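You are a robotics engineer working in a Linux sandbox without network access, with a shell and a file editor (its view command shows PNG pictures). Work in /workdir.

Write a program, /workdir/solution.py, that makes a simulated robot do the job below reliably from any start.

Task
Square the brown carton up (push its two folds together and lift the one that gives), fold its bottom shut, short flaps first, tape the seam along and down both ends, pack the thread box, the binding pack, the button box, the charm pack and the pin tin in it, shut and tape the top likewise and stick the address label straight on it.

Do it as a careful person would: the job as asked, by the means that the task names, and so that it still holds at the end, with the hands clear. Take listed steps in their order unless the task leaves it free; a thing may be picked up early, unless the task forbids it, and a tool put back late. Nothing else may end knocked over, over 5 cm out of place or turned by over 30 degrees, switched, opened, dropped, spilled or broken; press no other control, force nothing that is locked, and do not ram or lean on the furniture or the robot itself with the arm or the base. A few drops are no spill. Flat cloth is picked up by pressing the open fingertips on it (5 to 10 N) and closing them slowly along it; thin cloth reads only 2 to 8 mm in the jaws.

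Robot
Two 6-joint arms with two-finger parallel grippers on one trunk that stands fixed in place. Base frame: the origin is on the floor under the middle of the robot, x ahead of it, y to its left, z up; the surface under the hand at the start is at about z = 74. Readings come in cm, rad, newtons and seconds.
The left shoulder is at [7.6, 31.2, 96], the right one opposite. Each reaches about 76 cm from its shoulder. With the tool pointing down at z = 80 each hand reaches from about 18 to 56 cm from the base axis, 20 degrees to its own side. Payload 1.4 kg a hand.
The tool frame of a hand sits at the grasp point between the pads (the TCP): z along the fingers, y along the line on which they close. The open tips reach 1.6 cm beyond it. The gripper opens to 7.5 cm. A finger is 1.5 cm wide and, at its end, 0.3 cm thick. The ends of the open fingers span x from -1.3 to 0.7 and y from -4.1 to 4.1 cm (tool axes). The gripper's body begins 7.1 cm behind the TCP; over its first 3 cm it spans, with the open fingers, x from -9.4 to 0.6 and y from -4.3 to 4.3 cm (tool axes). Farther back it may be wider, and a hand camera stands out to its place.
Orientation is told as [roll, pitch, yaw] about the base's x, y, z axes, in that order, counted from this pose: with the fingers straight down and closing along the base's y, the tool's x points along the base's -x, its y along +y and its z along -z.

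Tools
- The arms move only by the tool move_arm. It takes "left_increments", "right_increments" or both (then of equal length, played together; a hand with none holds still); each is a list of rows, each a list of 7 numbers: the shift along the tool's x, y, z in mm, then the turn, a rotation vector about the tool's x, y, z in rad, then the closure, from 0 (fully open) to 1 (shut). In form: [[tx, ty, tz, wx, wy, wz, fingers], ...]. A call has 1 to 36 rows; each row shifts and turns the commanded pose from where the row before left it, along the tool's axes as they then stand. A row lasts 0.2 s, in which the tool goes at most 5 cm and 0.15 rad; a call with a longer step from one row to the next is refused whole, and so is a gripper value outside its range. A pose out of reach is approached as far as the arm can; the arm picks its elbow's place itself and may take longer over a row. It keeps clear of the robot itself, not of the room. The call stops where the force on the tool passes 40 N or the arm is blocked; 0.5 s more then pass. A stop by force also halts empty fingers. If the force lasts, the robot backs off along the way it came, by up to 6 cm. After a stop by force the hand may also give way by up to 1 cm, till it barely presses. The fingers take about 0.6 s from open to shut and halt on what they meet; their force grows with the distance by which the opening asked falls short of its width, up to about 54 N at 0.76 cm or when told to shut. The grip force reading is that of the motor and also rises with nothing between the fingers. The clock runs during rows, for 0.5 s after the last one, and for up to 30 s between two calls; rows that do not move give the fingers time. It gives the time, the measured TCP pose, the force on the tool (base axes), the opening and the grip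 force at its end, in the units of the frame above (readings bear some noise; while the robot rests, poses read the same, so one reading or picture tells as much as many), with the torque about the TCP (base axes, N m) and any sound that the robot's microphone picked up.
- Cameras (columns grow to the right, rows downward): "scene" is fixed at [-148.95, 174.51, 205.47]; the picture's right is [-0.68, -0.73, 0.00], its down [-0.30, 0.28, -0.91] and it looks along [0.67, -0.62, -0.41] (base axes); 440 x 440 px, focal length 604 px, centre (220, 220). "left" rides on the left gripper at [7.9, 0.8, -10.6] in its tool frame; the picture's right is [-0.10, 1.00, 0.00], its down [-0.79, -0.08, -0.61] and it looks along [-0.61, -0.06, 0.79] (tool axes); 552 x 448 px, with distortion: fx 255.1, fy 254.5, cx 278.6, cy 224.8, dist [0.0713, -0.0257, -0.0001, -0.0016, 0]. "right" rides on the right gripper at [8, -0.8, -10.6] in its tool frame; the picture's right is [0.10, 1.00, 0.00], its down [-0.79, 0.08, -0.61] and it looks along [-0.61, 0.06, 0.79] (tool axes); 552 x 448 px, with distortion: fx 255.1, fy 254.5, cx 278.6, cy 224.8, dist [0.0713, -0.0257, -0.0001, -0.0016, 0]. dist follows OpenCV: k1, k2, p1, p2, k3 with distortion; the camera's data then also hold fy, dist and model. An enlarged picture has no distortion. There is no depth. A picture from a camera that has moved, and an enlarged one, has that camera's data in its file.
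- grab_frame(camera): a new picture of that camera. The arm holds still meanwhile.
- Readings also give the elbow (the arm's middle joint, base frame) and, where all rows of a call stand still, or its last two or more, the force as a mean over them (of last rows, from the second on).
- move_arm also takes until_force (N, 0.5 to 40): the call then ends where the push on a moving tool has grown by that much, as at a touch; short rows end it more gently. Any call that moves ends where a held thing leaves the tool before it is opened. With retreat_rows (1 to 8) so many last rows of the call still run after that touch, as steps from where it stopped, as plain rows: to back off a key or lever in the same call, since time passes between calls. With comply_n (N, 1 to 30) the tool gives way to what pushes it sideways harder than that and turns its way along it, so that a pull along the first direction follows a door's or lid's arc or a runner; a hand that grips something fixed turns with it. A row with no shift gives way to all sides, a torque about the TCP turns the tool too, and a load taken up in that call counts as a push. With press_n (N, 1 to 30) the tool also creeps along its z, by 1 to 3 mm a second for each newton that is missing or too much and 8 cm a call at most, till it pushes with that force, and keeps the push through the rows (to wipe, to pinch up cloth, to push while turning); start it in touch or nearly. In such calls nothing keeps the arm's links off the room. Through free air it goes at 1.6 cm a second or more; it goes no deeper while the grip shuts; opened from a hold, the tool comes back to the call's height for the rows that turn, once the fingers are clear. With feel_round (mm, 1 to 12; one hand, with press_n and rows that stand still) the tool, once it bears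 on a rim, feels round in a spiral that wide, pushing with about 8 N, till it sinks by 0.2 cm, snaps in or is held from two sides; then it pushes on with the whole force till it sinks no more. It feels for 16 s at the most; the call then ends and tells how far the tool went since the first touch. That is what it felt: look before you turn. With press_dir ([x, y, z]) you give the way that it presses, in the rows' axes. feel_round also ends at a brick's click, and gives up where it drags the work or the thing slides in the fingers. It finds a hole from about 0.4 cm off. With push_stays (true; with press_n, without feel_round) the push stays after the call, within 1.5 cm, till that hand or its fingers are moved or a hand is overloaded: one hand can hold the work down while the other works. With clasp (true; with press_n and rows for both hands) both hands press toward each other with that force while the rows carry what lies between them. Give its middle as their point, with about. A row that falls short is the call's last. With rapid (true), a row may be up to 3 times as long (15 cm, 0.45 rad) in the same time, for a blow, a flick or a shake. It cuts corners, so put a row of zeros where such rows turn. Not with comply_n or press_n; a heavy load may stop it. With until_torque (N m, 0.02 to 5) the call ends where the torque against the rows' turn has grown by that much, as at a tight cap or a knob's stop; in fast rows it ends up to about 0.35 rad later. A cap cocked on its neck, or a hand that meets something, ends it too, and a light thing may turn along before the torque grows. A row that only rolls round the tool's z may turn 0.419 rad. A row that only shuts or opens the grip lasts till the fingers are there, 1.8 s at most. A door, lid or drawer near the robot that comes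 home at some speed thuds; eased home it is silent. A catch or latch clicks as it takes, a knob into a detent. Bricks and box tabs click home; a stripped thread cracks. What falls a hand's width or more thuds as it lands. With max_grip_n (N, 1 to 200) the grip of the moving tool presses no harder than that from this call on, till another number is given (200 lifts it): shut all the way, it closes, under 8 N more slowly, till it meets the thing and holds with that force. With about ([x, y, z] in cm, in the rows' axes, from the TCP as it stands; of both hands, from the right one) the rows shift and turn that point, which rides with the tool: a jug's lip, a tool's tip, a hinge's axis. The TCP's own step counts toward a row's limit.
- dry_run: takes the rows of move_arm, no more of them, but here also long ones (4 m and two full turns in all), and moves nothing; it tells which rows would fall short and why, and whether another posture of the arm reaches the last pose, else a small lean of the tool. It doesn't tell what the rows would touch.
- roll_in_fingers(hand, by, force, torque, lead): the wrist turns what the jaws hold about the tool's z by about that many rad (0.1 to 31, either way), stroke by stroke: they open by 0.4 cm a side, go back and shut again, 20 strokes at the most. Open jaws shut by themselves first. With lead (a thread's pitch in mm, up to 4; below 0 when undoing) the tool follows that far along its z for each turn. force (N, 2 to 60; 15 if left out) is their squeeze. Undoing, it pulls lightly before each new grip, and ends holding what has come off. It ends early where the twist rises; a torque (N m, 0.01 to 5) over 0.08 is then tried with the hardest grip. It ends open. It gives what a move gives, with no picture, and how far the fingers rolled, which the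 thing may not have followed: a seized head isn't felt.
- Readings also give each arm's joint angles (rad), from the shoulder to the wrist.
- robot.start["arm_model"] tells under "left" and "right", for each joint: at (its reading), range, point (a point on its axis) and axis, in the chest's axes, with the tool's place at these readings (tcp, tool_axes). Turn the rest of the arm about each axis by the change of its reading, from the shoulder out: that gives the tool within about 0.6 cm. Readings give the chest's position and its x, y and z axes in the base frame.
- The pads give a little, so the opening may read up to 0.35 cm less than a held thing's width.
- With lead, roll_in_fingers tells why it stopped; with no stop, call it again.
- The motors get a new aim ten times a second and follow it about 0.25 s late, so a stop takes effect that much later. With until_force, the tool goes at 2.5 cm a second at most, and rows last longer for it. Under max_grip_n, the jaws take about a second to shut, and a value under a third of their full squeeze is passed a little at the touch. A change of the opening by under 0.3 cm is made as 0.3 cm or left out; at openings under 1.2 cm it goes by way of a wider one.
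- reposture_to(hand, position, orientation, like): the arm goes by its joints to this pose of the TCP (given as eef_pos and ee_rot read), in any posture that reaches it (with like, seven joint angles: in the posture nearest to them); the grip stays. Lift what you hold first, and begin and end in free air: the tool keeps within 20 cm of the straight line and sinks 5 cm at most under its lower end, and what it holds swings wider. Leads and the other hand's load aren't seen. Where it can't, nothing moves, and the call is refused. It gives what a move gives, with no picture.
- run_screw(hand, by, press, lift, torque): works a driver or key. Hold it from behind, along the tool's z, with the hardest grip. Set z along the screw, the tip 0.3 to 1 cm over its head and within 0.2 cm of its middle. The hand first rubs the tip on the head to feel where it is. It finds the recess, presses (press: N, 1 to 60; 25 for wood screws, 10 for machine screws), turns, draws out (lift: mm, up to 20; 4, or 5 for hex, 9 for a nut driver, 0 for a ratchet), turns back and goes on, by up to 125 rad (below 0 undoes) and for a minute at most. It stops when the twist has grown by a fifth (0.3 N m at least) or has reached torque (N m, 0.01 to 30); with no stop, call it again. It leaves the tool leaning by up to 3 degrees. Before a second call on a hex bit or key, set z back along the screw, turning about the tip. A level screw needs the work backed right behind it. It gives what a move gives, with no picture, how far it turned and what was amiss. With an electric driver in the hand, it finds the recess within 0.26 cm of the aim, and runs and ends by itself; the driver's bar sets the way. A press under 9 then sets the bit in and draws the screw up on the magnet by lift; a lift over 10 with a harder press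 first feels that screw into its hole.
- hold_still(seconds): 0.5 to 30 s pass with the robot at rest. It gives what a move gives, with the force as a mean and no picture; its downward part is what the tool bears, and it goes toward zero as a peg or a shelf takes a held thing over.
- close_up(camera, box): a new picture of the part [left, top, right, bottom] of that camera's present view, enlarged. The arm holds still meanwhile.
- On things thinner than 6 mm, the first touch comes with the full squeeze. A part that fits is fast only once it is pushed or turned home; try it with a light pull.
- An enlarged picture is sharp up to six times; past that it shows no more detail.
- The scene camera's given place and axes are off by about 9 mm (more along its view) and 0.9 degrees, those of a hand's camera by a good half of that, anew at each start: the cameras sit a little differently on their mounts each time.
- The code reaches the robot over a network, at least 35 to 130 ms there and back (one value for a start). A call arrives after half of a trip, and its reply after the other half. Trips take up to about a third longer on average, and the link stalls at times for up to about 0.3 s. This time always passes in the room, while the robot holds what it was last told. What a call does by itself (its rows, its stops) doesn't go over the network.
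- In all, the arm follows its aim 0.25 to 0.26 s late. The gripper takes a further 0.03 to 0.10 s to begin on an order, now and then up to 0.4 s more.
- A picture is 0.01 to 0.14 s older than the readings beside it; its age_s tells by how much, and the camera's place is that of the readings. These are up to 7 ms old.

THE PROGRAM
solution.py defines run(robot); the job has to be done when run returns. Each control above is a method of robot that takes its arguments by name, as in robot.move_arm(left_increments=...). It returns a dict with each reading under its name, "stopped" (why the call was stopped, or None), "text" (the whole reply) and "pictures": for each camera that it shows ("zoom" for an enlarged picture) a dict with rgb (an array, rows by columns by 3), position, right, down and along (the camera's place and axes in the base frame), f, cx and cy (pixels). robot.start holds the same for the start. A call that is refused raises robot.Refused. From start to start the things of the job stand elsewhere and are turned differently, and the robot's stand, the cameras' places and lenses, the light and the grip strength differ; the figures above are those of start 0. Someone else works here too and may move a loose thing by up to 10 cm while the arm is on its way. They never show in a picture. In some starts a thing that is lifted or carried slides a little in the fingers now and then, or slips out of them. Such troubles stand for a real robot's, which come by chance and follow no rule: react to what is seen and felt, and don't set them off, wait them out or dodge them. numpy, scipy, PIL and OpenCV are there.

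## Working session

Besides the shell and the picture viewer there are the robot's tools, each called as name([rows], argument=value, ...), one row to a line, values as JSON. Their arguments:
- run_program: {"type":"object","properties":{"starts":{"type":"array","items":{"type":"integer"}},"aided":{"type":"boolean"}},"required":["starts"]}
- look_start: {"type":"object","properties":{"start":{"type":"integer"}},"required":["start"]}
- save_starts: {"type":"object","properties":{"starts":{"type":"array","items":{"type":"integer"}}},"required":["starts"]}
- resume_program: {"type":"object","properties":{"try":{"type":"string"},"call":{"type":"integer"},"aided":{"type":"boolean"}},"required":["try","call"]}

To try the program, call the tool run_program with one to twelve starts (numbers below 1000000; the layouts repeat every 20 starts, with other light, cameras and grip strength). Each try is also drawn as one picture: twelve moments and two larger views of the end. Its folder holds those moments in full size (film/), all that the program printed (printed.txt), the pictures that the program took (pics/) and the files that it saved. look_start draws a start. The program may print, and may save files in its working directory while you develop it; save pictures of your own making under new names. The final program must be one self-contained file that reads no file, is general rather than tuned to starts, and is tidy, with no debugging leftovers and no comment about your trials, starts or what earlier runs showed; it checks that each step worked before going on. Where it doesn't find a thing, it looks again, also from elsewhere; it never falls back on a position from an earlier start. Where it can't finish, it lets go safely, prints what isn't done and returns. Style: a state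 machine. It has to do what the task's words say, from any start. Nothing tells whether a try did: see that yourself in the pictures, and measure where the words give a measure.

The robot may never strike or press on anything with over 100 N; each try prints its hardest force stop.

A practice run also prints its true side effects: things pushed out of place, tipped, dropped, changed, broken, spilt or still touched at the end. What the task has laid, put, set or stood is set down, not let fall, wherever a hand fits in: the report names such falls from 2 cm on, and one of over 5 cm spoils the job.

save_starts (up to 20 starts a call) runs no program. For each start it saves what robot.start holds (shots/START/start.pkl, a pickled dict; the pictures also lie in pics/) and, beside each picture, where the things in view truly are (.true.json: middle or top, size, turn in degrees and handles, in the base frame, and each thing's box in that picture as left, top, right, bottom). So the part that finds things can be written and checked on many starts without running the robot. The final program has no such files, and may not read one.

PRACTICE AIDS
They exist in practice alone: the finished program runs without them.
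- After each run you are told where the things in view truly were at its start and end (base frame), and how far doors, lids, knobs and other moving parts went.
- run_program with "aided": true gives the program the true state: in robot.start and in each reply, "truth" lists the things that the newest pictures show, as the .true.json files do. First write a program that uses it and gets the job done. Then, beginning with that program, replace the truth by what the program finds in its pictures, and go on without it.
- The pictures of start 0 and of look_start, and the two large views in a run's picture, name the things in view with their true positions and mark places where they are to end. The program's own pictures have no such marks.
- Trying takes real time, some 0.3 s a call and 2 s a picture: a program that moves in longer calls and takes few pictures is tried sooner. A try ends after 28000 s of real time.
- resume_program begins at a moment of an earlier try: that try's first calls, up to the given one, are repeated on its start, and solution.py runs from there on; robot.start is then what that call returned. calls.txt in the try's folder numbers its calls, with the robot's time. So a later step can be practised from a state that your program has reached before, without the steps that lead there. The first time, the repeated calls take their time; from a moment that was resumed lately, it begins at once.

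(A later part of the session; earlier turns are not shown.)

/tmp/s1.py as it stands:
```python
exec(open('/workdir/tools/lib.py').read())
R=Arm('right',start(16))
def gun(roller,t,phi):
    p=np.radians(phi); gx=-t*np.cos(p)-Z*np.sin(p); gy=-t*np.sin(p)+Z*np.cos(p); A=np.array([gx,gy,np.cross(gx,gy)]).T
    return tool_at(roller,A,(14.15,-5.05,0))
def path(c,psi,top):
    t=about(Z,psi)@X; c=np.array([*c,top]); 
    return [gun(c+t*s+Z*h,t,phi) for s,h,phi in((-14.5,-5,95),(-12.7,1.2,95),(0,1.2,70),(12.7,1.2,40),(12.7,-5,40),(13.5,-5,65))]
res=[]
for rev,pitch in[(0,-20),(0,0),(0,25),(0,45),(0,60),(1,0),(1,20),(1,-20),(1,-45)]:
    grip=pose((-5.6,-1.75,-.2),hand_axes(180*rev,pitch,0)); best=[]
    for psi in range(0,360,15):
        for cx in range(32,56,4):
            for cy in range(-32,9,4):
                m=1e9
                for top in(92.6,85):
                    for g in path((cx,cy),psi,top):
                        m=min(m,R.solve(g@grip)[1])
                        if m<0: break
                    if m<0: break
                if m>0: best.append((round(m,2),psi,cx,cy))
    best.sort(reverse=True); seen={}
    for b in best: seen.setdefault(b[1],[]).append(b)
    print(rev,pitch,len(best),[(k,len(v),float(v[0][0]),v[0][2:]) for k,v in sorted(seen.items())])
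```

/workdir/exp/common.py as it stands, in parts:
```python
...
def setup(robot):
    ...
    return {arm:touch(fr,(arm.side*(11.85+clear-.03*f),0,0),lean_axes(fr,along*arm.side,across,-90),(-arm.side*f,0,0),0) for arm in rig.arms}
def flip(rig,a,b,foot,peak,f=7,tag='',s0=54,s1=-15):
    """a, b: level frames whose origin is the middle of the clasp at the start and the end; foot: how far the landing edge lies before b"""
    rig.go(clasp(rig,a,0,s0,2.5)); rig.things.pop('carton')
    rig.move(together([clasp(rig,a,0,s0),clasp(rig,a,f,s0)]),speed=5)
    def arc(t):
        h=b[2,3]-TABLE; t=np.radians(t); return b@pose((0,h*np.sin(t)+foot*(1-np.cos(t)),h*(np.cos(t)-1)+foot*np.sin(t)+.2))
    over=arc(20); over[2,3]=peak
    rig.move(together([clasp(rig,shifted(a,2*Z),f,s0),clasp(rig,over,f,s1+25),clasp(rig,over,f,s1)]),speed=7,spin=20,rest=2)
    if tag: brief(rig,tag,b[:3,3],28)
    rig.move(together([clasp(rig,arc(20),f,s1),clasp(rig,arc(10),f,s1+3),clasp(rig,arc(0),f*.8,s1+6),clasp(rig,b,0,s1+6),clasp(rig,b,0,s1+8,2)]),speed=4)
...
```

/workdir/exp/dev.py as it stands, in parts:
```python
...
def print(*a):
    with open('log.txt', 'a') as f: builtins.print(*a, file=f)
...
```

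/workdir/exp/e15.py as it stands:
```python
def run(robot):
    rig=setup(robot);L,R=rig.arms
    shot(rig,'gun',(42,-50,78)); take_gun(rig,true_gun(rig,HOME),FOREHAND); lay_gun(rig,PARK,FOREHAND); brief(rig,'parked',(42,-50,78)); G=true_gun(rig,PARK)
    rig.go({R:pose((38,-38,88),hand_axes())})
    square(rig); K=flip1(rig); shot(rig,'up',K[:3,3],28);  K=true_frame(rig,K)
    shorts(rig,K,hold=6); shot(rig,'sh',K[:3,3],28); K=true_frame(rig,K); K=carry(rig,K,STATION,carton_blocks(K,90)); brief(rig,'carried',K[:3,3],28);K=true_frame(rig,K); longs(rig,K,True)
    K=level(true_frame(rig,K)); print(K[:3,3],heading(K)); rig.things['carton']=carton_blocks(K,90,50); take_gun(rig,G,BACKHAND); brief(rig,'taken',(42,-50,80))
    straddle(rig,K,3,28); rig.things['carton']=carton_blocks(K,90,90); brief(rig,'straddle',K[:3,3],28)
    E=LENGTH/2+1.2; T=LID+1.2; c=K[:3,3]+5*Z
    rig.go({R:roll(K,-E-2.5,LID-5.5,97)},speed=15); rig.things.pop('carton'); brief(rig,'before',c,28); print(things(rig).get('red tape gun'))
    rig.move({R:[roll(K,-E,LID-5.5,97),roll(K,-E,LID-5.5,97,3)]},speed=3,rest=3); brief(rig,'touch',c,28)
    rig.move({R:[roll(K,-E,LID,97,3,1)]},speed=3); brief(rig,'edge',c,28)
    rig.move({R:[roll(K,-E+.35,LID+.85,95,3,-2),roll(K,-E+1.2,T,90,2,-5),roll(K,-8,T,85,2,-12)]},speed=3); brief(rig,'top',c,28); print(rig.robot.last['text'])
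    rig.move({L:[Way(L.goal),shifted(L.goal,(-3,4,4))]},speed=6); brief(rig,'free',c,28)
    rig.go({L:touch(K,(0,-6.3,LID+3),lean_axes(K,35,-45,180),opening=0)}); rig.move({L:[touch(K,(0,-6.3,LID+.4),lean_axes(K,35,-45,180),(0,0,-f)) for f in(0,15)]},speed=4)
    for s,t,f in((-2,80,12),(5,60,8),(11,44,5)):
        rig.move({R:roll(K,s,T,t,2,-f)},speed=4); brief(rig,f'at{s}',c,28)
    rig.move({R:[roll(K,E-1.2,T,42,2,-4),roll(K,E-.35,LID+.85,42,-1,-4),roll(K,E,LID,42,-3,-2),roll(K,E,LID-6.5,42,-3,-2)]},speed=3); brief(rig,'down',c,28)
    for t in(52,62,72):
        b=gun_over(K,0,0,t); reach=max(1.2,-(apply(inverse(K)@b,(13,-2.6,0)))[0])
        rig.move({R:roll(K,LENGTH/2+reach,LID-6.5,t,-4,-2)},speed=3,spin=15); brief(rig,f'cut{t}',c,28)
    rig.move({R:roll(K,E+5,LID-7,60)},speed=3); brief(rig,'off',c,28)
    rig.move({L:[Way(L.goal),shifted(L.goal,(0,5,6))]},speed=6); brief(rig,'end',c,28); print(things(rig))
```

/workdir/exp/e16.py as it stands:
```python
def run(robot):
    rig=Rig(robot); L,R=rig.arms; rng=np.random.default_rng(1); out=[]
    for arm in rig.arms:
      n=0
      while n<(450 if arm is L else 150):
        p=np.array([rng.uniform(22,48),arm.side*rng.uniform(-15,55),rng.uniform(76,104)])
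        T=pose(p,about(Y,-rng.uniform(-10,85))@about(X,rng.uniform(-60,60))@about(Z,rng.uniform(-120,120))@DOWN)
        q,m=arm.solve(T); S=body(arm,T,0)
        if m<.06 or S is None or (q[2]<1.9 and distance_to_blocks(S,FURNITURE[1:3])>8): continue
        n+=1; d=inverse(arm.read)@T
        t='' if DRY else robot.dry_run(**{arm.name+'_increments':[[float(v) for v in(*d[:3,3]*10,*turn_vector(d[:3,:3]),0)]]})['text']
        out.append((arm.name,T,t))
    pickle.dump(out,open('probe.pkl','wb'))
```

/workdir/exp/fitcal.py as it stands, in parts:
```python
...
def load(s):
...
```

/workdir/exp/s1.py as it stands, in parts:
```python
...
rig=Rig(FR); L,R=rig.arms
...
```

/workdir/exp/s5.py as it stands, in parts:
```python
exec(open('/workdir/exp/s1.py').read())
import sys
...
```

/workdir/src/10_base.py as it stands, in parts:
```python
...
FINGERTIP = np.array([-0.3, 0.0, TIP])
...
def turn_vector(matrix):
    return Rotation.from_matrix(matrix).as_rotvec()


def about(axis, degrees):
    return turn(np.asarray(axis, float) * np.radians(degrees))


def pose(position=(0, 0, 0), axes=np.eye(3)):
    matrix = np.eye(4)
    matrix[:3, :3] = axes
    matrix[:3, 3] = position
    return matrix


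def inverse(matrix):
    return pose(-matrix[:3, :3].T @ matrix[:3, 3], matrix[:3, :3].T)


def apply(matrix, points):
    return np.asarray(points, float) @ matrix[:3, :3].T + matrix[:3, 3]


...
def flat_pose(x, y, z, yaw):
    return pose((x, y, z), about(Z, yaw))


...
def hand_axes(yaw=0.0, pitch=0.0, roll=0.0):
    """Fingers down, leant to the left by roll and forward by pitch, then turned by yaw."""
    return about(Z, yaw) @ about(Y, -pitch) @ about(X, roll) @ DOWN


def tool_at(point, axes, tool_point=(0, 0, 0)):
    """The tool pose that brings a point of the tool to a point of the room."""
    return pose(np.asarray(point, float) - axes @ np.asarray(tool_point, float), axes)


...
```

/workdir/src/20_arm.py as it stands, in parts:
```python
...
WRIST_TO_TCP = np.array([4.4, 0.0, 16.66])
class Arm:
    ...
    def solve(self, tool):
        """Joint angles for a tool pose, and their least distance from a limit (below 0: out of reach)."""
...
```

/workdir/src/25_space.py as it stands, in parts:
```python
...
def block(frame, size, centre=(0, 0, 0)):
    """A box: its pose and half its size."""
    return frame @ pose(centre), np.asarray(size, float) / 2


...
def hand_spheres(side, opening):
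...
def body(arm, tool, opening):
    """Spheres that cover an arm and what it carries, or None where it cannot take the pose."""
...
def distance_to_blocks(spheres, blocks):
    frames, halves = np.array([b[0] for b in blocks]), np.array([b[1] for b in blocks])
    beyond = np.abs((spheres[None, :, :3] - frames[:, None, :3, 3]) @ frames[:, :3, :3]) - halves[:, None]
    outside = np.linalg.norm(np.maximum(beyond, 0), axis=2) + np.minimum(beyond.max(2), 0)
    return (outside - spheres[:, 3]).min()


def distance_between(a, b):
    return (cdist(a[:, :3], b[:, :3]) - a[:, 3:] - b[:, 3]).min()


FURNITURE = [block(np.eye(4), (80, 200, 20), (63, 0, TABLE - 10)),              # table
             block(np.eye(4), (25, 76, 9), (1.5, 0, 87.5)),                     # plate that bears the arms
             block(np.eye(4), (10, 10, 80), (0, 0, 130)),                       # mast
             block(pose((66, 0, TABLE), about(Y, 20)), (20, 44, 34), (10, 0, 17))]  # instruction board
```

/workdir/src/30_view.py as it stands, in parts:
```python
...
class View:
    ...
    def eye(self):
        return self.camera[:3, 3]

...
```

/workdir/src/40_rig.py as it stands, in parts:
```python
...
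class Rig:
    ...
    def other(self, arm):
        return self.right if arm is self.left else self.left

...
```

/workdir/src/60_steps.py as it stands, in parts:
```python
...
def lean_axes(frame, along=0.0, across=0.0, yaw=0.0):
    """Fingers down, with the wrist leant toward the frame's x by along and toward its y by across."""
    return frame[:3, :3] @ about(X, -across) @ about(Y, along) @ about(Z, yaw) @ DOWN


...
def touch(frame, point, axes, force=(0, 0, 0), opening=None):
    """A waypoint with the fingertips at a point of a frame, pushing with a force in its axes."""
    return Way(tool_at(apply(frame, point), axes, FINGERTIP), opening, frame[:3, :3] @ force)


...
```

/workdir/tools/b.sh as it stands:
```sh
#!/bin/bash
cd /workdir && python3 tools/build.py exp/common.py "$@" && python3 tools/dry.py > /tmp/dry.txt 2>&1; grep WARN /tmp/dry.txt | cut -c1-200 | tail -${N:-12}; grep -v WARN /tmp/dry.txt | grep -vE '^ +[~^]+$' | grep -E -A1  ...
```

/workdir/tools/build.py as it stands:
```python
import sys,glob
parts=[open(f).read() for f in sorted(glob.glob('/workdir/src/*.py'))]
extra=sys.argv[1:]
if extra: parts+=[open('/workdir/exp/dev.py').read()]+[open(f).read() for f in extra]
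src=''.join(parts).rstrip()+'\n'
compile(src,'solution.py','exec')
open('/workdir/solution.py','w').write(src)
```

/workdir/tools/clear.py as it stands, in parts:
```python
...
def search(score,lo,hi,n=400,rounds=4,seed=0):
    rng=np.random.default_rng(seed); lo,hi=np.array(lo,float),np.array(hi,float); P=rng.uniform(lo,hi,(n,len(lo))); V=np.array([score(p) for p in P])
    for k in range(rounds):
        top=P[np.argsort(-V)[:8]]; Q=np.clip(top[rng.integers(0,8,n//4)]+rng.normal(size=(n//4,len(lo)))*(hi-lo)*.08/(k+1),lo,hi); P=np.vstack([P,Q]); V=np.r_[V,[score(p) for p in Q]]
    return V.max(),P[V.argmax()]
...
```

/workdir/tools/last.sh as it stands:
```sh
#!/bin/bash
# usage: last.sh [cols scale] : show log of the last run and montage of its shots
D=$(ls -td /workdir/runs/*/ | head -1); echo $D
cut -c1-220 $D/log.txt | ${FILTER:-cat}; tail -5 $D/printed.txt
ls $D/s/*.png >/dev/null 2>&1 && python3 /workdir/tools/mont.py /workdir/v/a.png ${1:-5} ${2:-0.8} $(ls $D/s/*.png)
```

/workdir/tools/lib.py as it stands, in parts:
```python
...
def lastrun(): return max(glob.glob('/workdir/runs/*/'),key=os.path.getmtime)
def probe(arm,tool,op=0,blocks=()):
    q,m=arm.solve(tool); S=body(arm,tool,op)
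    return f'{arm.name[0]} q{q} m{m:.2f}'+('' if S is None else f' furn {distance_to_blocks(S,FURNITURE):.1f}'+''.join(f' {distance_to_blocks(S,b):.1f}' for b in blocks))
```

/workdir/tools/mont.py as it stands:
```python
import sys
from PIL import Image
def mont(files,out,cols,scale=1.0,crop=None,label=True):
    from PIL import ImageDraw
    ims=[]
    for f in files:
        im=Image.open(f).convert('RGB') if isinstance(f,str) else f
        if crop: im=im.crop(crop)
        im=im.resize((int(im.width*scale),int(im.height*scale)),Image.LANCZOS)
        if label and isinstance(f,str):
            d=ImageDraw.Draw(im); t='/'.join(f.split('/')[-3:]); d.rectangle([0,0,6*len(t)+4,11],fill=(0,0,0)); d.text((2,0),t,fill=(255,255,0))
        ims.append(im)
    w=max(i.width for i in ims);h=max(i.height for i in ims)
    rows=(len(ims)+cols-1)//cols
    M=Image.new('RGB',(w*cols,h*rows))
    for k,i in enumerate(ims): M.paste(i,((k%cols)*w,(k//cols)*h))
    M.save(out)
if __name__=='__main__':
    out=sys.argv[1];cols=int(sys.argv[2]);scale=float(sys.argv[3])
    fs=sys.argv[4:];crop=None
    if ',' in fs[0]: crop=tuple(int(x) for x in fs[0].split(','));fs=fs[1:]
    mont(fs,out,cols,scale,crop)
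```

run_program(starts=[16], aided=true)

```text
start 16: the program ran to its end; ended at 61 s after 600 calls; force stops 0; side effects: none; picture: runs/030_start16/film.png
truly, at the start (base frame, cm): brown carton middle [39.5, -8.5, 74.2], turned -90.0 degrees; thread box middle [56.0, 25.0, 76.1], turned -90.0 degrees; brown carton inside top [35.0, -8.5, 82.3], turned -90.0 degrees; binding pack middle [47.0, 25.0, 75.6], turned -90.0 degrees; button box middle [38.0, 26.0, 75.9], turned -90.0 degrees; charm pack middle [53.0, 14.3, 75.8], turned -90.0 degrees; pin tin middle [41.0, 14.5, 75.7], turned -90.0 degrees; address label middle [59.9, -31.0, 81.5], turned -90.0 degrees; brown carton front bottom flap middle [30.4, -8.5, 74.2], turned to 0.0 degrees (shut 90.0, open 0.0); brown carton left bottom flap middle [30.8, -5.0, 74.8], turned to 0.0 degrees (shut 90.0, open 0.0); brown carton left wall middle [39.5, -5.0, 74.8], turned to 2.0 degrees (shut 90.0, open 0.0); brown carton back bottom flap middle [30.4, -24.5, 75.1], turned to 0.0 degrees (shut 90.0, open 0.0); order board middle [47.0, 20.5, 74.3], turned -90.0 degrees; brown carton back wall middle [39.5, -24.5, 75.1], turned to 178.0 degrees (shut 90.0, open 0.0); brown carton right bottom flap middle [30.8, -28.0, 74.5], turned to -0.0 degrees (shut 90.0, open 0.0); brown carton right wall middle [39.5, -28.0, 74.5], turned to 2.0 degrees (shut 90.0, open 0.0)
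truly, at the end (base frame, cm): brown carton middle [39.5, -8.5, 74.2], turned -90.0 degrees; thread box middle [56.0, 25.0, 76.1], turned -90.0 degrees; brown carton inside top [35.0, -8.5, 82.3], turned -90.0 degrees; binding pack middle [47.0, 25.0, 75.6], turned -90.0 degrees; button box middle [38.0, 26.0, 75.9], turned -90.0 degrees; charm pack middle [53.0, 14.3, 75.8], turned -90.0 degrees; pin tin middle [41.0, 14.5, 75.7], turned -90.0 degrees; address label middle [59.9, -31.0, 81.5], turned -90.0 degrees; brown carton front bottom flap middle [30.4, -8.5, 74.2], turned to 0.0 degrees (shut 90.0, open 0.0); brown carton left bottom flap middle [30.8, -5.0, 74.8], turned to 0.0 degrees (shut 90.0, open 0.0); brown carton left wall middle [39.5, -5.0, 74.8], turned to 2.0 degrees (shut 90.0, open 0.0); brown carton back bottom flap middle [30.4, -24.5, 75.1], turned to 0.0 degrees (shut 90.0, open 0.0); order board middle [47.0, 20.5, 74.3], turned -90.0 degrees; brown carton back wall middle [39.5, -24.5, 75.1], turned to 178.0 degrees (shut 90.0, open 0.0); brown carton right bottom flap middle [30.8, -28.0, 74.5], turned to -0.0 degrees (shut 90.0, open 0.0); brown carton right wall middle [39.5, -28.0, 74.5], turned to 2.0 degrees (shut 90.0, open 0.0)
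truly, parts that move: brown carton front bottom flap turns from 90 (shut) to 0 (open) degrees: 0 at the start, 0 to 0 on the way, 0 at the end; brown carton left bottom flap turns from 90 (shut) to 0 (open) degrees: 0 at the start, 0 to 0 on the way, 0 at the end; brown carton left wall turns from 90 (shut) to 0 (open) degrees: 2 at the start, 2 to 2 on the way, 2 at the end; brown carton back bottom flap turns from 90 (shut) to 0 (open) degrees: 0 at the start, 0 to 0 on the way, 0 at the end; brown carton back wall turns from 90 (shut) to 0 (open) degrees: 178 at the start, 178 to 178 on the way, 178 at the end; brown carton right bottom flap turns from 90 (shut) to 0 (open) degrees: -0 at the start, -0 to -0 on the way, -0 at the end; brown carton right wall turns from 90 (shut) to 0 (open) degrees: 2 at the start, 2 to 2 on the way, 2 at the end
```

```bash
cd /workdir && cat > /tmp/t.py <<'EOF'
exec(open('/workdir/exp/s1.py').read())
import re,collections
out=pickle.load(open(lastrun()+'probe.pkl','rb'))
print(collections.Counter(re.sub(r'[-\d.]+','#',t)[:260] for _,_,t in out).most_common(8))
EOF
python /tmp/t.py
```

```text
[('every row is in reach', 518), ('left hand would fall short: row # (row #: the arm would meet the other arm; short by # cm and # rad; no clear posture reaches the last pose from here; it does with the tool turned by [#, #, #] rad about the base axes)', 24), ("left hand would fall short: row # (row #: the arm would meet the robot's body; short by # cm and # rad; no clear posture reaches the last pose from here; it does with the tool turned by [#, #, #] rad about the base axes)", 23), ('left hand would fall short: row # (row #: the arm would meet the other arm; short by # cm and # rad; another posture of the arm reaches the last pose)', 12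), ('left hand would fall short: row # (row #: the arm would meet the other arm; short by # cm and # rad; no clear posture reaches the last pose from here)', 5), ("right hand would fall short: row # (row #: the arm would meet the robot's body; short by # cm and # rad; no clear posture reaches the last pose from here; it does with the tool turned by [#, #, #] rad about the base axes)", 4), ("right hand would fall short: row # (row #: the arm would meet the robot's body; short by # cm and # rad; another posture of the arm reaches the last pose)", 3), ("left hand would fall short: row # (row #: the arm would meet the robot's body; short by # cm and # rad; no clear posture reaches the last pose from here)", 2)]
```

```bash
cd /workdir && cat > /tmp/t.py <<'EOF'
exec(open('/workdir/exp/s1.py').read())
import re
out=pickle.load(open('runs/030_start16/probe.pkl','rb'))
def feat(arm,T):
    q,m=arm.solve(T); S=body(arm,T,7.5); n=len(hand_spheres(arm.side,7.5))
    o=rig.other(arm); B=body(o,o.goal,7.5)
    return q,apply(T,-WRIST_TO_TCP),S[n+2,:3],[distance_to_blocks(S[a:b],FURNITURE[1:2]) for a,b in((0,n),(n,n+2),(n+2,n+4),(n+4,n+11))],distance_to_blocks(S,FURNITURE[2:3]),distance_between(S,B)
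rows=[]
for nm,T,t in out:
    arm=L if nm=='left' else R; f=feat(arm,T); k=0 if 'every' in t else 1 if 'body' in t else 2
    sh=re.search(r'short by ([\d.]+) cm and ([\d.]+)',t); rows.append((k,f,sh and sh.groups(),T))
for k,f,sh,T in sorted([r for r in rows if r[0]==1],key=lambda r:float(r[2][0]))[:22]: print(f[0][1:],f[1],f[2],np.array(f[3]),round(f[4]),sh)
ok=[r for r in rows if r[0]==0]
print('ok closest')
for k,f,sh,T in sorted(ok,key=lambda r:min(r[1][3]))[:8]: print(f[0][1:],f[1],f[2],np.array(f[3]),round(f[4]))
for k,f,sh,T in sorted(ok,key=lambda r:-r[1][0][2])[:8]: print(f[0][1:],f[1],f[2],np.array(f[3]),round(f[4]))
print('other',np.sort([r[1][5] for r in rows if r[0]==2])[-8:],np.sort([r[1][5] for r in ok])[:8])
K=pose((39.5,-7.9,82.4),about(Z,91))@pose((0,3.4,0)); print(feat(L,touch(K,(14.35,0,0),lean_axes(K,34,54,-90)).tool))
print(feat(R,tool_at((38.5,-26,74.4),hand_axes(0,45,0),FINGERTIP)))
EOF
python /tmp/t.py
```

```text
[-0.5  2.9  0.1  2.2  1.3] [16.6 20.9 98.4] [ 13.4  23.7 104.4] [0.3 6.9 9.  8.8] 13 ('0.3', '0.017')
[0.2 2.6 0.5 2.  1.4] [ 25.3 -22.3  94.8] [ 25.9 -22.  102.2] [ 2.5 12.  12.3 12.1] 16 ('0.4', '0.017')
[-0.6  3.   0.1  1.9 -0.1] [17.8 24.5 97.9] [ 13.9  26.3 104. ] [-2.9  7.5  8.6  8.4] 19 ('0.5', '0.017')
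[ 0.5  2.4  0.4  0.5 -0.5] [ 27.1 -44.9  90.1] [ 27.8 -45.4  97.5] [ 3.4 15.6 13.2 12.8] 26 ('0.6', '0.035')
[-0.2  2.9  0.   2.3 -1. ] [12.9 14.9 96.2] [ 11.5  17.8 102.9] [-0.6  2.8  6.5  7.3] 8 ('0.7', '0.122')
[ 0.8  2.7 -1.4  1.3  1.9] [22.8 11.  85. ] [18.6 15.8 88.7] [-0.1  7.   1.2  1. ] 9 ('0.7', '0.035')
[0.7 1.9 1.  2.7 1.1] [23.9  2.4 92.6] [25.8 -0.5 99.2] [ 2.5  8.6  9.8 10.2] 11 ('0.8', '0.087')
[0.6 2.2 0.6 2.6 0.5] [ 25.3 -10.   89. ] [26.8 -8.4 96. ] [ 2.2 10.7 10.   9.8] 14 ('0.9', '0.052')
[ 0.4  2.5  0.2  2.3 -0.3] [14.1  5.7 91.5] [13.9  6.3 98.9] [-3.5 -1.9  1.   3.3] 5 ('1.0', '0.087')
[ 0.5  2.3 -0.7  1.6 -0.6] [17.6 -2.8 95. ] [15.4  3.3 98.6] [0.2 4.6 3.4 3.2] 6 ('1.0', '0.052')
[0.1 2.5 0.6 2.8 1.1] [13.4  8.8 97.1] [ 13.5   8.4 104.4] [-2.8  1.7  5.8  8.8] 6 ('1.2', '0.122')
[ 0.2  2.5  0.6  0.9 -0.9] [21.1 47.1 95.9] [ 21.5  47.6 103.2] [ 4.3 12.7 13.1 12.9] 24 ('1.3', '0.035')
[0.3 2.6 0.4 1.  0.8] [18.6 46.7 91.1] [19.5 47.9 98.3] [ 2.4 10.5  9.6  9.4] 26 ('1.4', '0.087')
[ 0.4  2.9 -1.   2.7 -1. ] [ 8.8 10.6 89.7] [ 8.  15.9 94.8] [-6.2 -2.6 -0.6 -0.8] 1 ('1.6', '0.209')
[-0.   2.9  0.3  2.5 -1.5] [20.2 28.2 93.7] [ 20.2  28.2 101.1] [1.6 7.2 7.6 7.4] 21 ('1.6', '0.087')
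[ 0.8  2.7 -1.   0.2  0.8] [24.4 40.4 83.4] [20.8 38.4 89.6] [ 2.  10.7  3.4  3.2] 25 ('1.7', '0.175')
[0.2 2.5 0.2 1.9 1.9] [19.  -8.7 94.3] [ 18.2 -10.  101.6] [-2.   4.5  6.5  6.9] 8 ('1.9', '0.087')
[-1.2  2.6  0.6  1.8  0.2] [ 13.4  31.9 113.1] [  6.9  30.2 116.2] [ 5.5 21.5 20.8 11.5] 17 ('2.3', '0.122')
[0.4 2.4 0.3 0.8 0. ] [13.3 55.7 90.9] [13.2 55.5 98.3] [ 3.1 18.4 15.2 14.7] 28 ('2.4', '0.087')
[-0.   2.9 -0.6  2.1  0.8] [17.9 14.9 95.9] [ 14.3  19.5 100.4] [-0.5  5.7  5.   4.8] 12 ('2.5', '0.157')
[ 0.5  2.5 -0.7  0.9  0.8] [27.7  8.1 91.2] [23.6 12.2 95.9] [ 0.2 12.4  7.   6.8] 11 ('2.9', '0.105')
[ 0.7  2.3 -0.8  1.2  1.4] [25.3  1.7 88.1] [22.   6.5 92.5] [-1.8  9.5  4.6  4.4] 9 ('3.0', '0.087')
ok closest
[0.4 1.9 0.7 2.3 1.2] [ 16.9  -3.5 101.2] [ 16.5  -2.3 108.5] [-3.9  7.5 11.4 13.1] 5
[ 0.3  2.6 -0.2  3.  -0.9] [ 7.8  6.5 92.2] [ 7.6  9.5 99. ] [-3.5 -1.4  2.4  3.4] 0
[-0.8  3.   0.1  1.8  1.1] [ 16.4  22.9 100.7] [ 11.7  26.1 105.4] [-2.6  9.4 10.   9.8] 10
[-0.   2.5  0.8  0.9 -0.7] [23.9 39.  99.4] [ 24.9  39.5 106.7] [-2.5 12.1 14.8 14.8] 21
[-0.4  2.7  0.5  2.2  1.4] [ 17.   17.6 101. ] [ 15.3  19.6 107.9] [-2.   8.6 11.8 12.4] 10
[0.2 2.4 0.1 1.6 1.2] [23.7  6.9 99.3] [ 21.5   9.8 105.8] [-1.9 11.9 12.3 12.1] 7
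[-0.7  2.8  0.5  1.8  0.8] [ 18.   24.3 104.1] [ 14.1  26.2 110.1] [-1.3 12.9 14.7 14.5] 14
[-0.7  2.9  0.3  1.   0.4] [ 13.3  41.4 101.6] [ 10.8  37.5 107.3] [-1.  10.4 11.9 11.7] 9
[ 0.1  3.  -1.4  1.5  1.8] [25.1 30.9 97. ] [17.8 30.6 98. ] [ 8.6 11.5  3.7  3.5] 21
[ 0.2  3.  -1.4  0.6  1.9] [23.6 37.5 96. ] [17.  34.7 97.6] [6.8 9.8 2.9 2.7] 22
[-0.8  3.   0.1  1.8  1.1] [ 16.4  22.9 100.7] [ 11.7  26.1 105.4] [-2.6  9.4 10.   9.8] 10
[-0.9  3.  -0.1  1.7  0.5] [ 16.9  36.4 103.5] [ 11.   32.9 106.2] [ 4.7 12.5 10.8 10.6] 12
[ 0.8  3.  -1.4  2.4  1.7] [22.9 28.2 85.5] [17.6 28.8 90.7] [5.4 8.5 0.2 0. ] 23
[-0.5  2.9 -0.7  2.8 -1.5] [ 22.3  24.7 102.9] [ 15.4  26.9 104.4] [10.3 14.2  9.1  8.9] 20
[-0.4  2.9 -0.7  2.1 -0.6] [ 11.2  12.9 101.8] [  9.1  19.7 103.8] [ 2.6 10.4  8.4  8.2] 6
[-0.7  2.9 -0.5  0.8 -0.6] [ 21.6 -27.  104.3] [ 14.4 -28.4 105.8] [10.9 15.1 10.4 10.2] 20
other [ 2.8  3.3  4.   5.2  7.2  7.4 17.3 26.3] [-0.7 -0.6 -0.5 -0.3 -0.2 -0.2 -0.1 -0. ]
(array([ 0.6,  0.2,  2.8, -0.9,  1.5,  0.3]), array([25.8, 16.4, 94.6]), array([20.5, 20.1, 98.2]), [np.float64(7.368621186197518), np.float64(11.569997572519146), np.float64(5.608857979754383), np.float64(5.408857979754384)], np.float64(17.594817205280517), np.float64(14.392410633522074))
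(array([ 0.2,  0.4,  2.8, -0.8,  1.7,  0.1]), array([ 28.5, -26. ,  90.2]), array([ 23.4, -26.9,  95.5]), [np.float64(9.785271486509036), np.float64(14.123322625738727), np.float64(6.607690758339736), np.float64(6.4076907583397364)], np.float64(20.97398625480651), np.float64(35.20568099653286))
```

```bash
cd /workdir && cat > /tmp/t.py <<'EOF'
exec(open('/workdir/exp/s1.py').read())
import re
out=pickle.load(open('runs/030_start16/probe.pkl','rb'))
im=np.full((760,1300,3),255,np.uint8)
for nm,T,t in out:
    arm=L if nm=='left' else R; k=0 if 'every' in t else 1 if 'body' in t else 2
    if k==2: continue
    c=apply(T,(8,.8*arm.side,-10.6)); c[1]*=arm.side
    if c[0]>27: continue
    sh=re.search(r'short by ([\d.]+) cm and ([\d.]+)',t); col=(0,0,255) if k else (0,160,0)
    for p in((int(c[0]*18),int((112-c[2])*18)),(int(560+(c[1]+20)*9),int((112-c[2])*18))):
        cv2.circle(im,p,4 if k else 2,col,-1)
        if k: cv2.putText(im,sh.group(1) if p[0]<550 else '%d'%c[0],(p[0]+4,p[1]),0,.4,col)
        elif p[0]>550 and c[0]<19: cv2.putText(im,'%d'%c[0],(p[0]+4,p[1]),0,.35,col)
for x in range(0,28,4): cv2.putText(im,str(x),(x*18,750),0,.5,(0,0,0))
for y in range(-20,60,10): cv2.putText(im,str(y),(560+(y+20)*9,750),0,.5,(0,0,0))
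for z in range(72,112,4): cv2.putText(im,str(z),(520,(112-z)*18),0,.5,(0,0,0))
cv2.imwrite('v/a.png',im)
K=pose((39.5,-7.9,82.4),about(Z,91))@pose((0,3.4,0)); print(apply(touch(K,(14.35,0,0),lean_axes(K,34,54,-90)).tool,(8,.8,-10.6)))
print(apply(tool_at((38.5,-26,74.4),hand_axes(0,45,0),FINGERTIP),(8,-.8,-10.6)))
EOF
python /tmp/t.py; tail -3 runs/029_start16/calls.txt | cut -c1-300; grep -h "robot's body" runs/*/log.txt | cut -c1-200 | head
```

```text
[23.  13.7 81.4]
[ 24.  -26.8  77.2]
42 64.9 s move_arm
43 66.1 s move_arm
44 71.8 s move_arm
   ! 73 right hand out of reach, approached as far as the arm can: row 11 (row 11: the arm would meet the robot's body; short by 0.5 cm and 0.017 rad)
   ! 44 left hand out of reach, approached as far as the arm can: row 25 (row 25: the arm would meet the robot's body; short by 0.9 cm and 0.035 rad)
```

View /workdir/v/a.png

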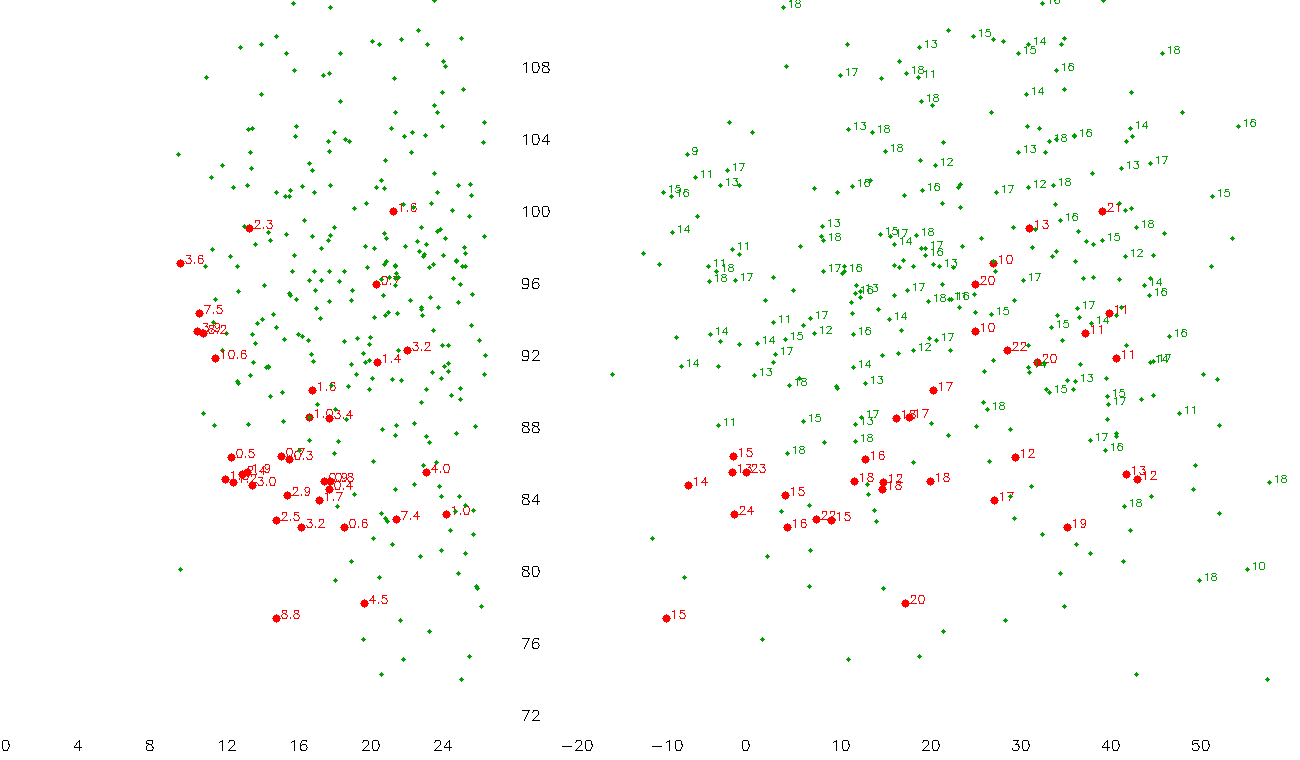

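```bash
cd /workdir && python - <<'EOF'
p='src/25_space.py'; s=open(p).read()
s=s.replace("block(np.eye(4), (25, 76, 9), (1.5, 0, 87.5)),                     # plate that bears the arms","block(np.eye(4), (34, 80, 20), (0, 0, 76)),                        # stand that bears the arms")
open(p,'w').write(s)
p='exp/common.py'; s=open(p).read()
s=s.replace("s0=54,s1=-15","s0=48,s1=-18")
open(p,'w').write(s)
p='exp/e15.py'; s=open(p).read()
s=s.replace("    rig=setup(robot);L,R=rig.arms\n","""    rig=setup(robot);L,R=rig.arms; rng=np.random.default_rng(1); out=[]
    for n in range(0 if DRY else 220):
        T=touch(flat_pose(rng.uniform(31,40),rng.uniform(2,26),rng.uniform(76,88),90),(0,0,0),lean_axes(flat_pose(0,0,0,90),rng.uniform(0,45),rng.uniform(35,65),rng.uniform(-130,-50))).tool; d=inverse(L.command)@T
        out.append((T,robot.dry_run(left_increments=[[float(v) for v in(*d[:3,3]*10,*turn_vector(d[:3,:3]),0)]])['text']))
    pickle.dump(out,open('probe.pkl','wb'))
""")
open(p,'w').write(s)
EOF
tools/b.sh exp/e15.py | tail -1
```

```text
dry ok, t=237
```

run_program(starts=[16], aided=true)

```text
start 16: the program ran to its end; ended at 282 s after 345 calls; force stops 0; side effects: kit gun is still touched; picture: runs/031_start16/film.png
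truly, at the start (base frame, cm): brown carton middle [39.5, -8.5, 74.2], turned -90.0 degrees; thread box middle [56.0, 25.0, 76.1], turned -90.0 degrees; brown carton inside top [35.0, -8.5, 82.3], turned -90.0 degrees; binding pack middle [47.0, 25.0, 75.6], turned -90.0 degrees; button box middle [38.0, 26.0, 75.9], turned -90.0 degrees; charm pack middle [53.0, 14.3, 75.8], turned -90.0 degrees; pin tin middle [41.0, 14.5, 75.7], turned -90.0 degrees; address label middle [59.9, -31.0, 81.5], turned -90.0 degrees; brown carton front bottom flap middle [30.4, -8.5, 74.2], turned to 0.0 degrees (shut 90.0, open 0.0); brown carton left bottom flap middle [30.8, -5.0, 74.8], turned to 0.0 degrees (shut 90.0, open 0.0); brown carton left wall middle [39.5, -5.0, 74.8], turned to 2.0 degrees (shut 90.0, open 0.0); brown carton back bottom flap middle [30.4, -24.5, 75.1], turned to 0.0 degrees (shut 90.0, open 0.0); order board middle [47.0, 20.5, 74.3], turned -90.0 degrees; brown carton back wall middle [39.5, -24.5, 75.1], turned to 178.0 degrees (shut 90.0, open 0.0); brown carton right bottom flap middle [30.8, -28.0, 74.5], turned to -0.0 degrees (shut 90.0, open 0.0); brown carton right wall middle [39.5, -28.0, 74.5], turned to 2.0 degrees (shut 90.0, open 0.0)
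truly, at the end (base frame, cm): brown carton middle [39.8, -15.5, 87.1], turned -32.0 degrees; thread box middle [56.0, 25.0, 76.1], turned -90.0 degrees; brown carton inside top [44.1, -8.5, 91.6], turned -32.0 degrees; binding pack middle [47.0, 25.0, 75.6], turned -90.0 degrees; button box middle [38.0, 26.0, 75.9], turned -90.0 degrees; charm pack middle [53.0, 14.3, 75.8], turned -90.0 degrees; pin tin middle [41.0, 14.5, 75.7], turned -90.0 degrees; address label middle [59.9, -31.0, 81.5], turned -90.0 degrees; red tape gun middle [27.2, 2.3, 101.0], turned -47.0 degrees; brown carton back bottom flap middle [47.1, -4.6, 94.6], turned to 53.5 degrees (shut 90.0, open 0.0); brown carton back wall middle [48.9, -1.9, 87.1], turned to 91.8 degrees (shut 90.0, open 0.0); brown carton left bottom flap middle [37.8, -4.7, 92.0], turned to 87.3 degrees (shut 90.0, open 0.0); brown carton left wall middle [34.4, -2.4, 87.1], turned to 88.2 degrees (shut 90.0, open 0.0); brown carton front bottom flap middle [40.4, -14.5, 96.1], turned to 15.5 degrees (shut 90.0, open 0.0); brown carton back top flap middle [48.6, -2.2, 78.0], turned to 6.2 degrees (shut 90.0, open 0.0); brown carton right wall middle [54.2, -14.9, 87.1], turned to 88.2 degrees (shut 90.0, open 0.0)
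truly, parts that move: brown carton front bottom flap turns from 90 (shut) to 0 (open) degrees: 0 at the start, 0 to 39.6 on the way, 15.5 at the end; brown carton left bottom flap turns from 90 (shut) to 0 (open) degrees: 0 at the start, 0 to 146 on the way, 87.3 at the end; brown carton left wall turns from 90 (shut) to 0 (open) degrees: 2 at the start, 2 to 94.1 on the way, 88.2 at the end; brown carton back bottom flap turns from 90 (shut) to 0 (open) degrees: 0 at the start, 0 to 90.7 on the way, 53.5 at the end; brown carton back wall turns from 90 (shut) to 0 (open) degrees: 178 at the start, 45 to 178 on the way, 91.8 at the end; brown carton right bottom flap turns from 90 (shut) to 0 (open) degrees: -0 at the start, -0 to 139.9 on the way, 88.7 at the end; brown carton right wall turns from 90 (shut) to 0 (open) degrees: 2 at the start, 2 to 135 on the way, 88.2 at the end; brown carton right top flap turns from 90 (shut) to 0 (open) degrees: -0 at the start, -0 to -0 on the way, -0 at the end
```

```bash
cd /workdir && FILTER="grep -v -E ^(left|right|chest|time)" tools/last.sh 6 0.58
```

```text
/workdir/runs/031_start16/
cal [np.int64(7), np.int64(6)] [-0.01  0.92 -2.09] [array([-0.16, -0.95, -0.14, -1.83, -0.55, -4.75]), array([-0.81, -0.58, -0.49, -1.15, -3.03,  0.14])]
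gun None
[33 t=54.6] parked: carton [39.5, -8.5, 74.2] yaw -90.0 tilt 0; gun [37.9, -54.8, 76.9] yaw 41.0 tilt 0; fbf=0 lbf=0 ltf=0 lw=2 rbf=0 rw=2 |l e[ 0.1 -0.1  0.1] F[-1. -0.  1.] o7.51 |r e[-0.1  0.3 -0.3] F[ 1.  0. -3.] o4.
gun ([37.9, -54.8, 76.9], 41.0)
[48 t=108.2] hang: carton [27.6, -8.8, 87.9] yaw -91.0 tilt 75; bbf=0 fbf=0 lbf=0 ltf=0 lw=88 rbf=0 rtf=0 rw=88 |l e[-0.3  0.1 -0. ] F[-3.  8. -1.] o0.0 |r e[ 0.2  0.  -0.1] F[-2. -7. -1.] o0.0
[67 t=154.7] carried: carton [36.1, -15.2, 87.1] yaw -54.0 tilt 90; bw=87 fbf=0 lbf=87 ltf=0 lw=92 rbf=83 rtf=0 rw=92 |l e[ 0.1  0.1 -0.2] F[ 0. -2.  0.] o0.0 |r e[-0.1  0.   0.1] F[-6.  2. -0.] o0.0
[73 t=178.5] far: carton [35.9, -15.7, 87.1] yaw -52.0 tilt 90; bbf=90 btf=0 bw=89 fbf=1 lbf=90 ltf=0 lw=90 rbf=90 |l e[-0.2  0.   0.6] F[ 2. -2. 10.] o0.0 |r e[ 0.  -0.2 -0.1] F[ 0.  0. -0.] o0.0
[78 t=184.4] near25: carton [36.6, -15.1, 87.1] yaw -52.0 tilt 90; bbf=90 btf=6 bw=89 fbf=15 lbf=90 ltf=0 lw=90 rbf=90 |l e[-0.   0.5  0.3] F[ 3.  3. 18.] o0.0 |r e[-0.2 -0.3 -0.5] F[-5. -3.  0.] o0.0
[80 t=185.9] near45: carton [37.3, -14.5, 87.1] yaw -52.0 tilt 91; bbf=90 btf=12 bw=89 fbf=13 lbf=90 ltf=0 lw=90 rbf=90 |l e[0.6 1.  0.2] F[ 3.  2. 18.] o0.0 |r e[-1.7 -1.3 -1.7] F[-4. -4.  2.] o0.0
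[83 t=189.2] near92: carton [38.1, -14.0, 87.1] yaw -52.0 tilt 91; bbf=90 bw=89 fbf=39 ftf=-3 lbf=90 lw=91 rbf=90 rw=91 |l e[1.4 1.6 0.1] F[ 2.  3. 16.] o0.0 |r e[-2.8 -0.3  0.3] F[-9. -0.  7.] o0.0
[86 t=198.9] longs: carton [40.3, -15.1, 87.1] yaw -34.0 tilt 90; bbf=53 bw=91 fbf=20 ftf=0 lbf=87 lw=88 rbf=88 rw=88 |l e[-0.1  0.4  0.1] F[-6.  3. -2.] o0.0 |r e[-0.1  0.1  0.1] F[4. 0. 2.] o0.0
[44.87 -8.32 87.08] 146.0
[91 t=209.7] taken: carton [40.3, -15.1, 87.1] yaw -34.0 tilt 90; gun [38.0, -54.7, 81.7] yaw 41.0 tilt 0; bbf=53 bw=91 fbf=20 lbf=87 lw=88 rbf=88 rw=88 |l e[-0.1  0.4  0.2] F[-2.  1.  0.] o0.0 |r e[ 0.1 -0.1 -0.1] F[ 2.
[94 t=218.3] straddle: carton [40.3, -14.7, 87.1] yaw -32.0 tilt 91; gun [37.9, -54.7, 81.7] yaw 41.0 tilt 0; bbf=90 bw=91 fbf=15 lbf=92 ltf=0 lw=88 rbf=90 |l e[-0.3  2.3 -0.8] F[ 0.  1. 21.] o4.93 |r e[ 0.1 -0.1 -0.1] F
[97 t=229.6] before: carton [40.3, -14.7, 87.1] yaw -32.0 tilt 91; gun [63.1, -21.6, 100.1] yaw 134.0 tilt 91; bbf=90 bw=91 fbf=15 lbf=92 ltf=0 lw=88 rbf=90 |l e[-0.3  2.3 -0.8] F[ 1.  0. 21.] o4.93 |r e[ 0.1 -0.2 -0. ] 
{'name': 'red tape gun', 'centre': [63.1, -21.6, 100.1], 'size': [30.7, 12.5, 5.8], 'yaw': 134.0, 'tilt': 91, 'foot_top_z': [84.1, 116.2], 'handles': [[62.5, -21.5, 109.6]]}
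[99 t=233.0] touch: carton [40.3, -14.7, 87.1] yaw -32.0 tilt 91; gun [60.7, -19.8, 100.1] yaw 135.0 tilt 91; bbf=90 bw=91 fbf=15 lbf=92 ltf=0 lw=88 rbf=90 |l e[-0.3  2.3 -0.8] F[-0.  1. 22.] o4.93 |r e[-0.3  0.2 -0.2] F
[101 t=235.9] edge: carton [40.3, -14.7, 87.1] yaw -32.0 tilt 91; gun [60.3, -19.5, 106.3] yaw 137.0 tilt 92; bbf=90 bw=91 fbf=15 lbf=92 ltf=0 lw=88 rbf=90 |l e[-0.3  2.3 -0.8] F[-0.  1. 22.] o4.93 |r e[-0.6  0.5  0.6] F
[103 t=241.3] top: carton [40.7, -14.1, 87.1] yaw -32.0 tilt 91; gun [54.5, -15.9, 107.0] yaw -34.0 tilt 90; bbf=90 bw=91 fbf=15 lbf=94 ltf=0 lw=88 rbf=99 |l e[ 0.1  2.8 -1. ] F[ 1.  1. 20.] o4.96 |r e[ 0.2 -0.2 -1.3] F[
[105 t=245.2] free: carton [40.7, -14.1, 87.1] yaw -32.0 tilt 91; gun [54.4, -15.9, 107.0] yaw -35.0 tilt 90; bbf=90 bw=91 fbf=15 lbf=94 ltf=0 lw=88 rbf=98 |l e[ 0.1  0.1 -0.2] F[ 1. -2.  0.] o4.9 |r e[ 0.1 -0.2 -1.3] F[
[109 t=254.9] at-2: carton [40.7, -14.2, 87.1] yaw -32.0 tilt 91; gun [50.3, -13.7, 107.4] yaw -34.0 tilt 91; bbf=90 bw=91 fbf=15 lbf=94 lw=88 rbf=98 rw=88 |l e[-0.2  0.4 -0.7] F[ 0.  0. 16.] o0.0 |r e[ 1.5 -1.7 -1.6] F[
[111 t=259.2] at5: carton [40.7, -14.2, 87.1] yaw -32.0 tilt 91; gun [39.1, -5.9, 106.9] yaw -36.0 tilt 90; bbf=90 bw=91 fbf=15 lbf=93 lw=88 rbf=95 rw=88 |l e[-0.2  0.4 -0.7] F[ 0.  1. 16.] o0.0 |r e[ 0.7 -1.  -1.8] F[ 4
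[113 t=262.8] at11: carton [40.7, -14.1, 87.1] yaw -32.0 tilt 91; gun [30.1, 0.2, 105.7] yaw -35.0 tilt 89; bbf=90 bw=91 fbf=15 lbf=107 lw=88 rbf=91 rw=88 |l e[-0.2  0.4 -0.7] F[ 1.  0. 16.] o0.0 |r e[-0.  -0.5 -1.4] F[ 
[115 t=267.3] down: carton [40.8, -13.9, 87.1] yaw -32.0 tilt 91; gun [29.2, 0.8, 104.3] yaw -37.0 tilt 94; bbf=90 bw=91 fbf=15 lbf=109 lw=88 rbf=90 rw=88 |l e[-0.1  0.6 -0.7] F[-1.  0. 16.] o0.0 |r e[ 1.6 -1.   4.6] F[-
[117 t=269.4] cut52: carton [40.9, -13.9, 87.1] yaw -32.0 tilt 91; gun [31.2, -0.5, 105.6] yaw -38.0 tilt 93; bbf=90 bw=91 fbf=15 lbf=108 lw=88 rbf=90 rw=88 |l e[-0.1  0.6 -0.7] F[-1.  1. 16.] o0.0 |r e[ 1.7 -1.   4.8] F
[119 t=271.4] cut62: carton [40.9, -13.9, 87.1] yaw -32.0 tilt 91; gun [33.3, -2.0, 106.6] yaw -39.0 tilt 92; bbf=90 bw=91 fbf=15 lbf=109 lw=88 rbf=90 rw=88 |l e[-0.1  0.6 -0.7] F[-1.  1. 16.] o0.0 |r e[ 2.  -1.3  5.1] F
[121 t=273.3] cut72: carton [40.8, -13.9, 87.1] yaw -32.0 tilt 91; gun [35.4, -3.3, 107.2] yaw -41.0 tilt 91; bbf=90 bw=91 fbf=15 lbf=105 lw=88 rbf=90 rw=88 |l e[-0.1  0.6 -0.7] F[ 0.  1. 15.] o0.0 |r e[ 2.  -1.3  5.6] F
[123 t=277.6] off: carton [40.8, -13.9, 87.1] yaw -32.0 tilt 91; gun [27.2, 2.3, 101.0] yaw -47.0 tilt 85; bbf=90 bw=91 fbf=15 lbf=90 lw=88 rbf=90 rw=88 |l e[-0.1  0.6 -0.7] F[-0. -0. 16.] o0.0 |r e[0.3 0.2 0.9] F[ 0.  1
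[125 t=281.6] end: carton [39.8, -15.5, 87.1] yaw -32.0 tilt 90; gun [27.2, 2.3, 101.0] yaw -47.0 tilt 85; bbf=53 btf=6 bw=91 fbf=15 lbf=87 lw=88 rbf=88 |l e[-0.1  0.  -0.3] F[-1. -0. -0.] o0.0 |r e[0.3 0.2 0.9] F[ 0.  1
{'brown carton': {'name': 'brown carton', 'centre': [39.8, -15.5, 87.1], 'size': [23.0, 10.1, 0.4], 'yaw': -32.0, 'tilt': 90, 'foot_top_z': [82.1, 92.2]}, 'thread box': {'name': 'thread box', 'centre': [56.0, 25.0, 76.1]
```

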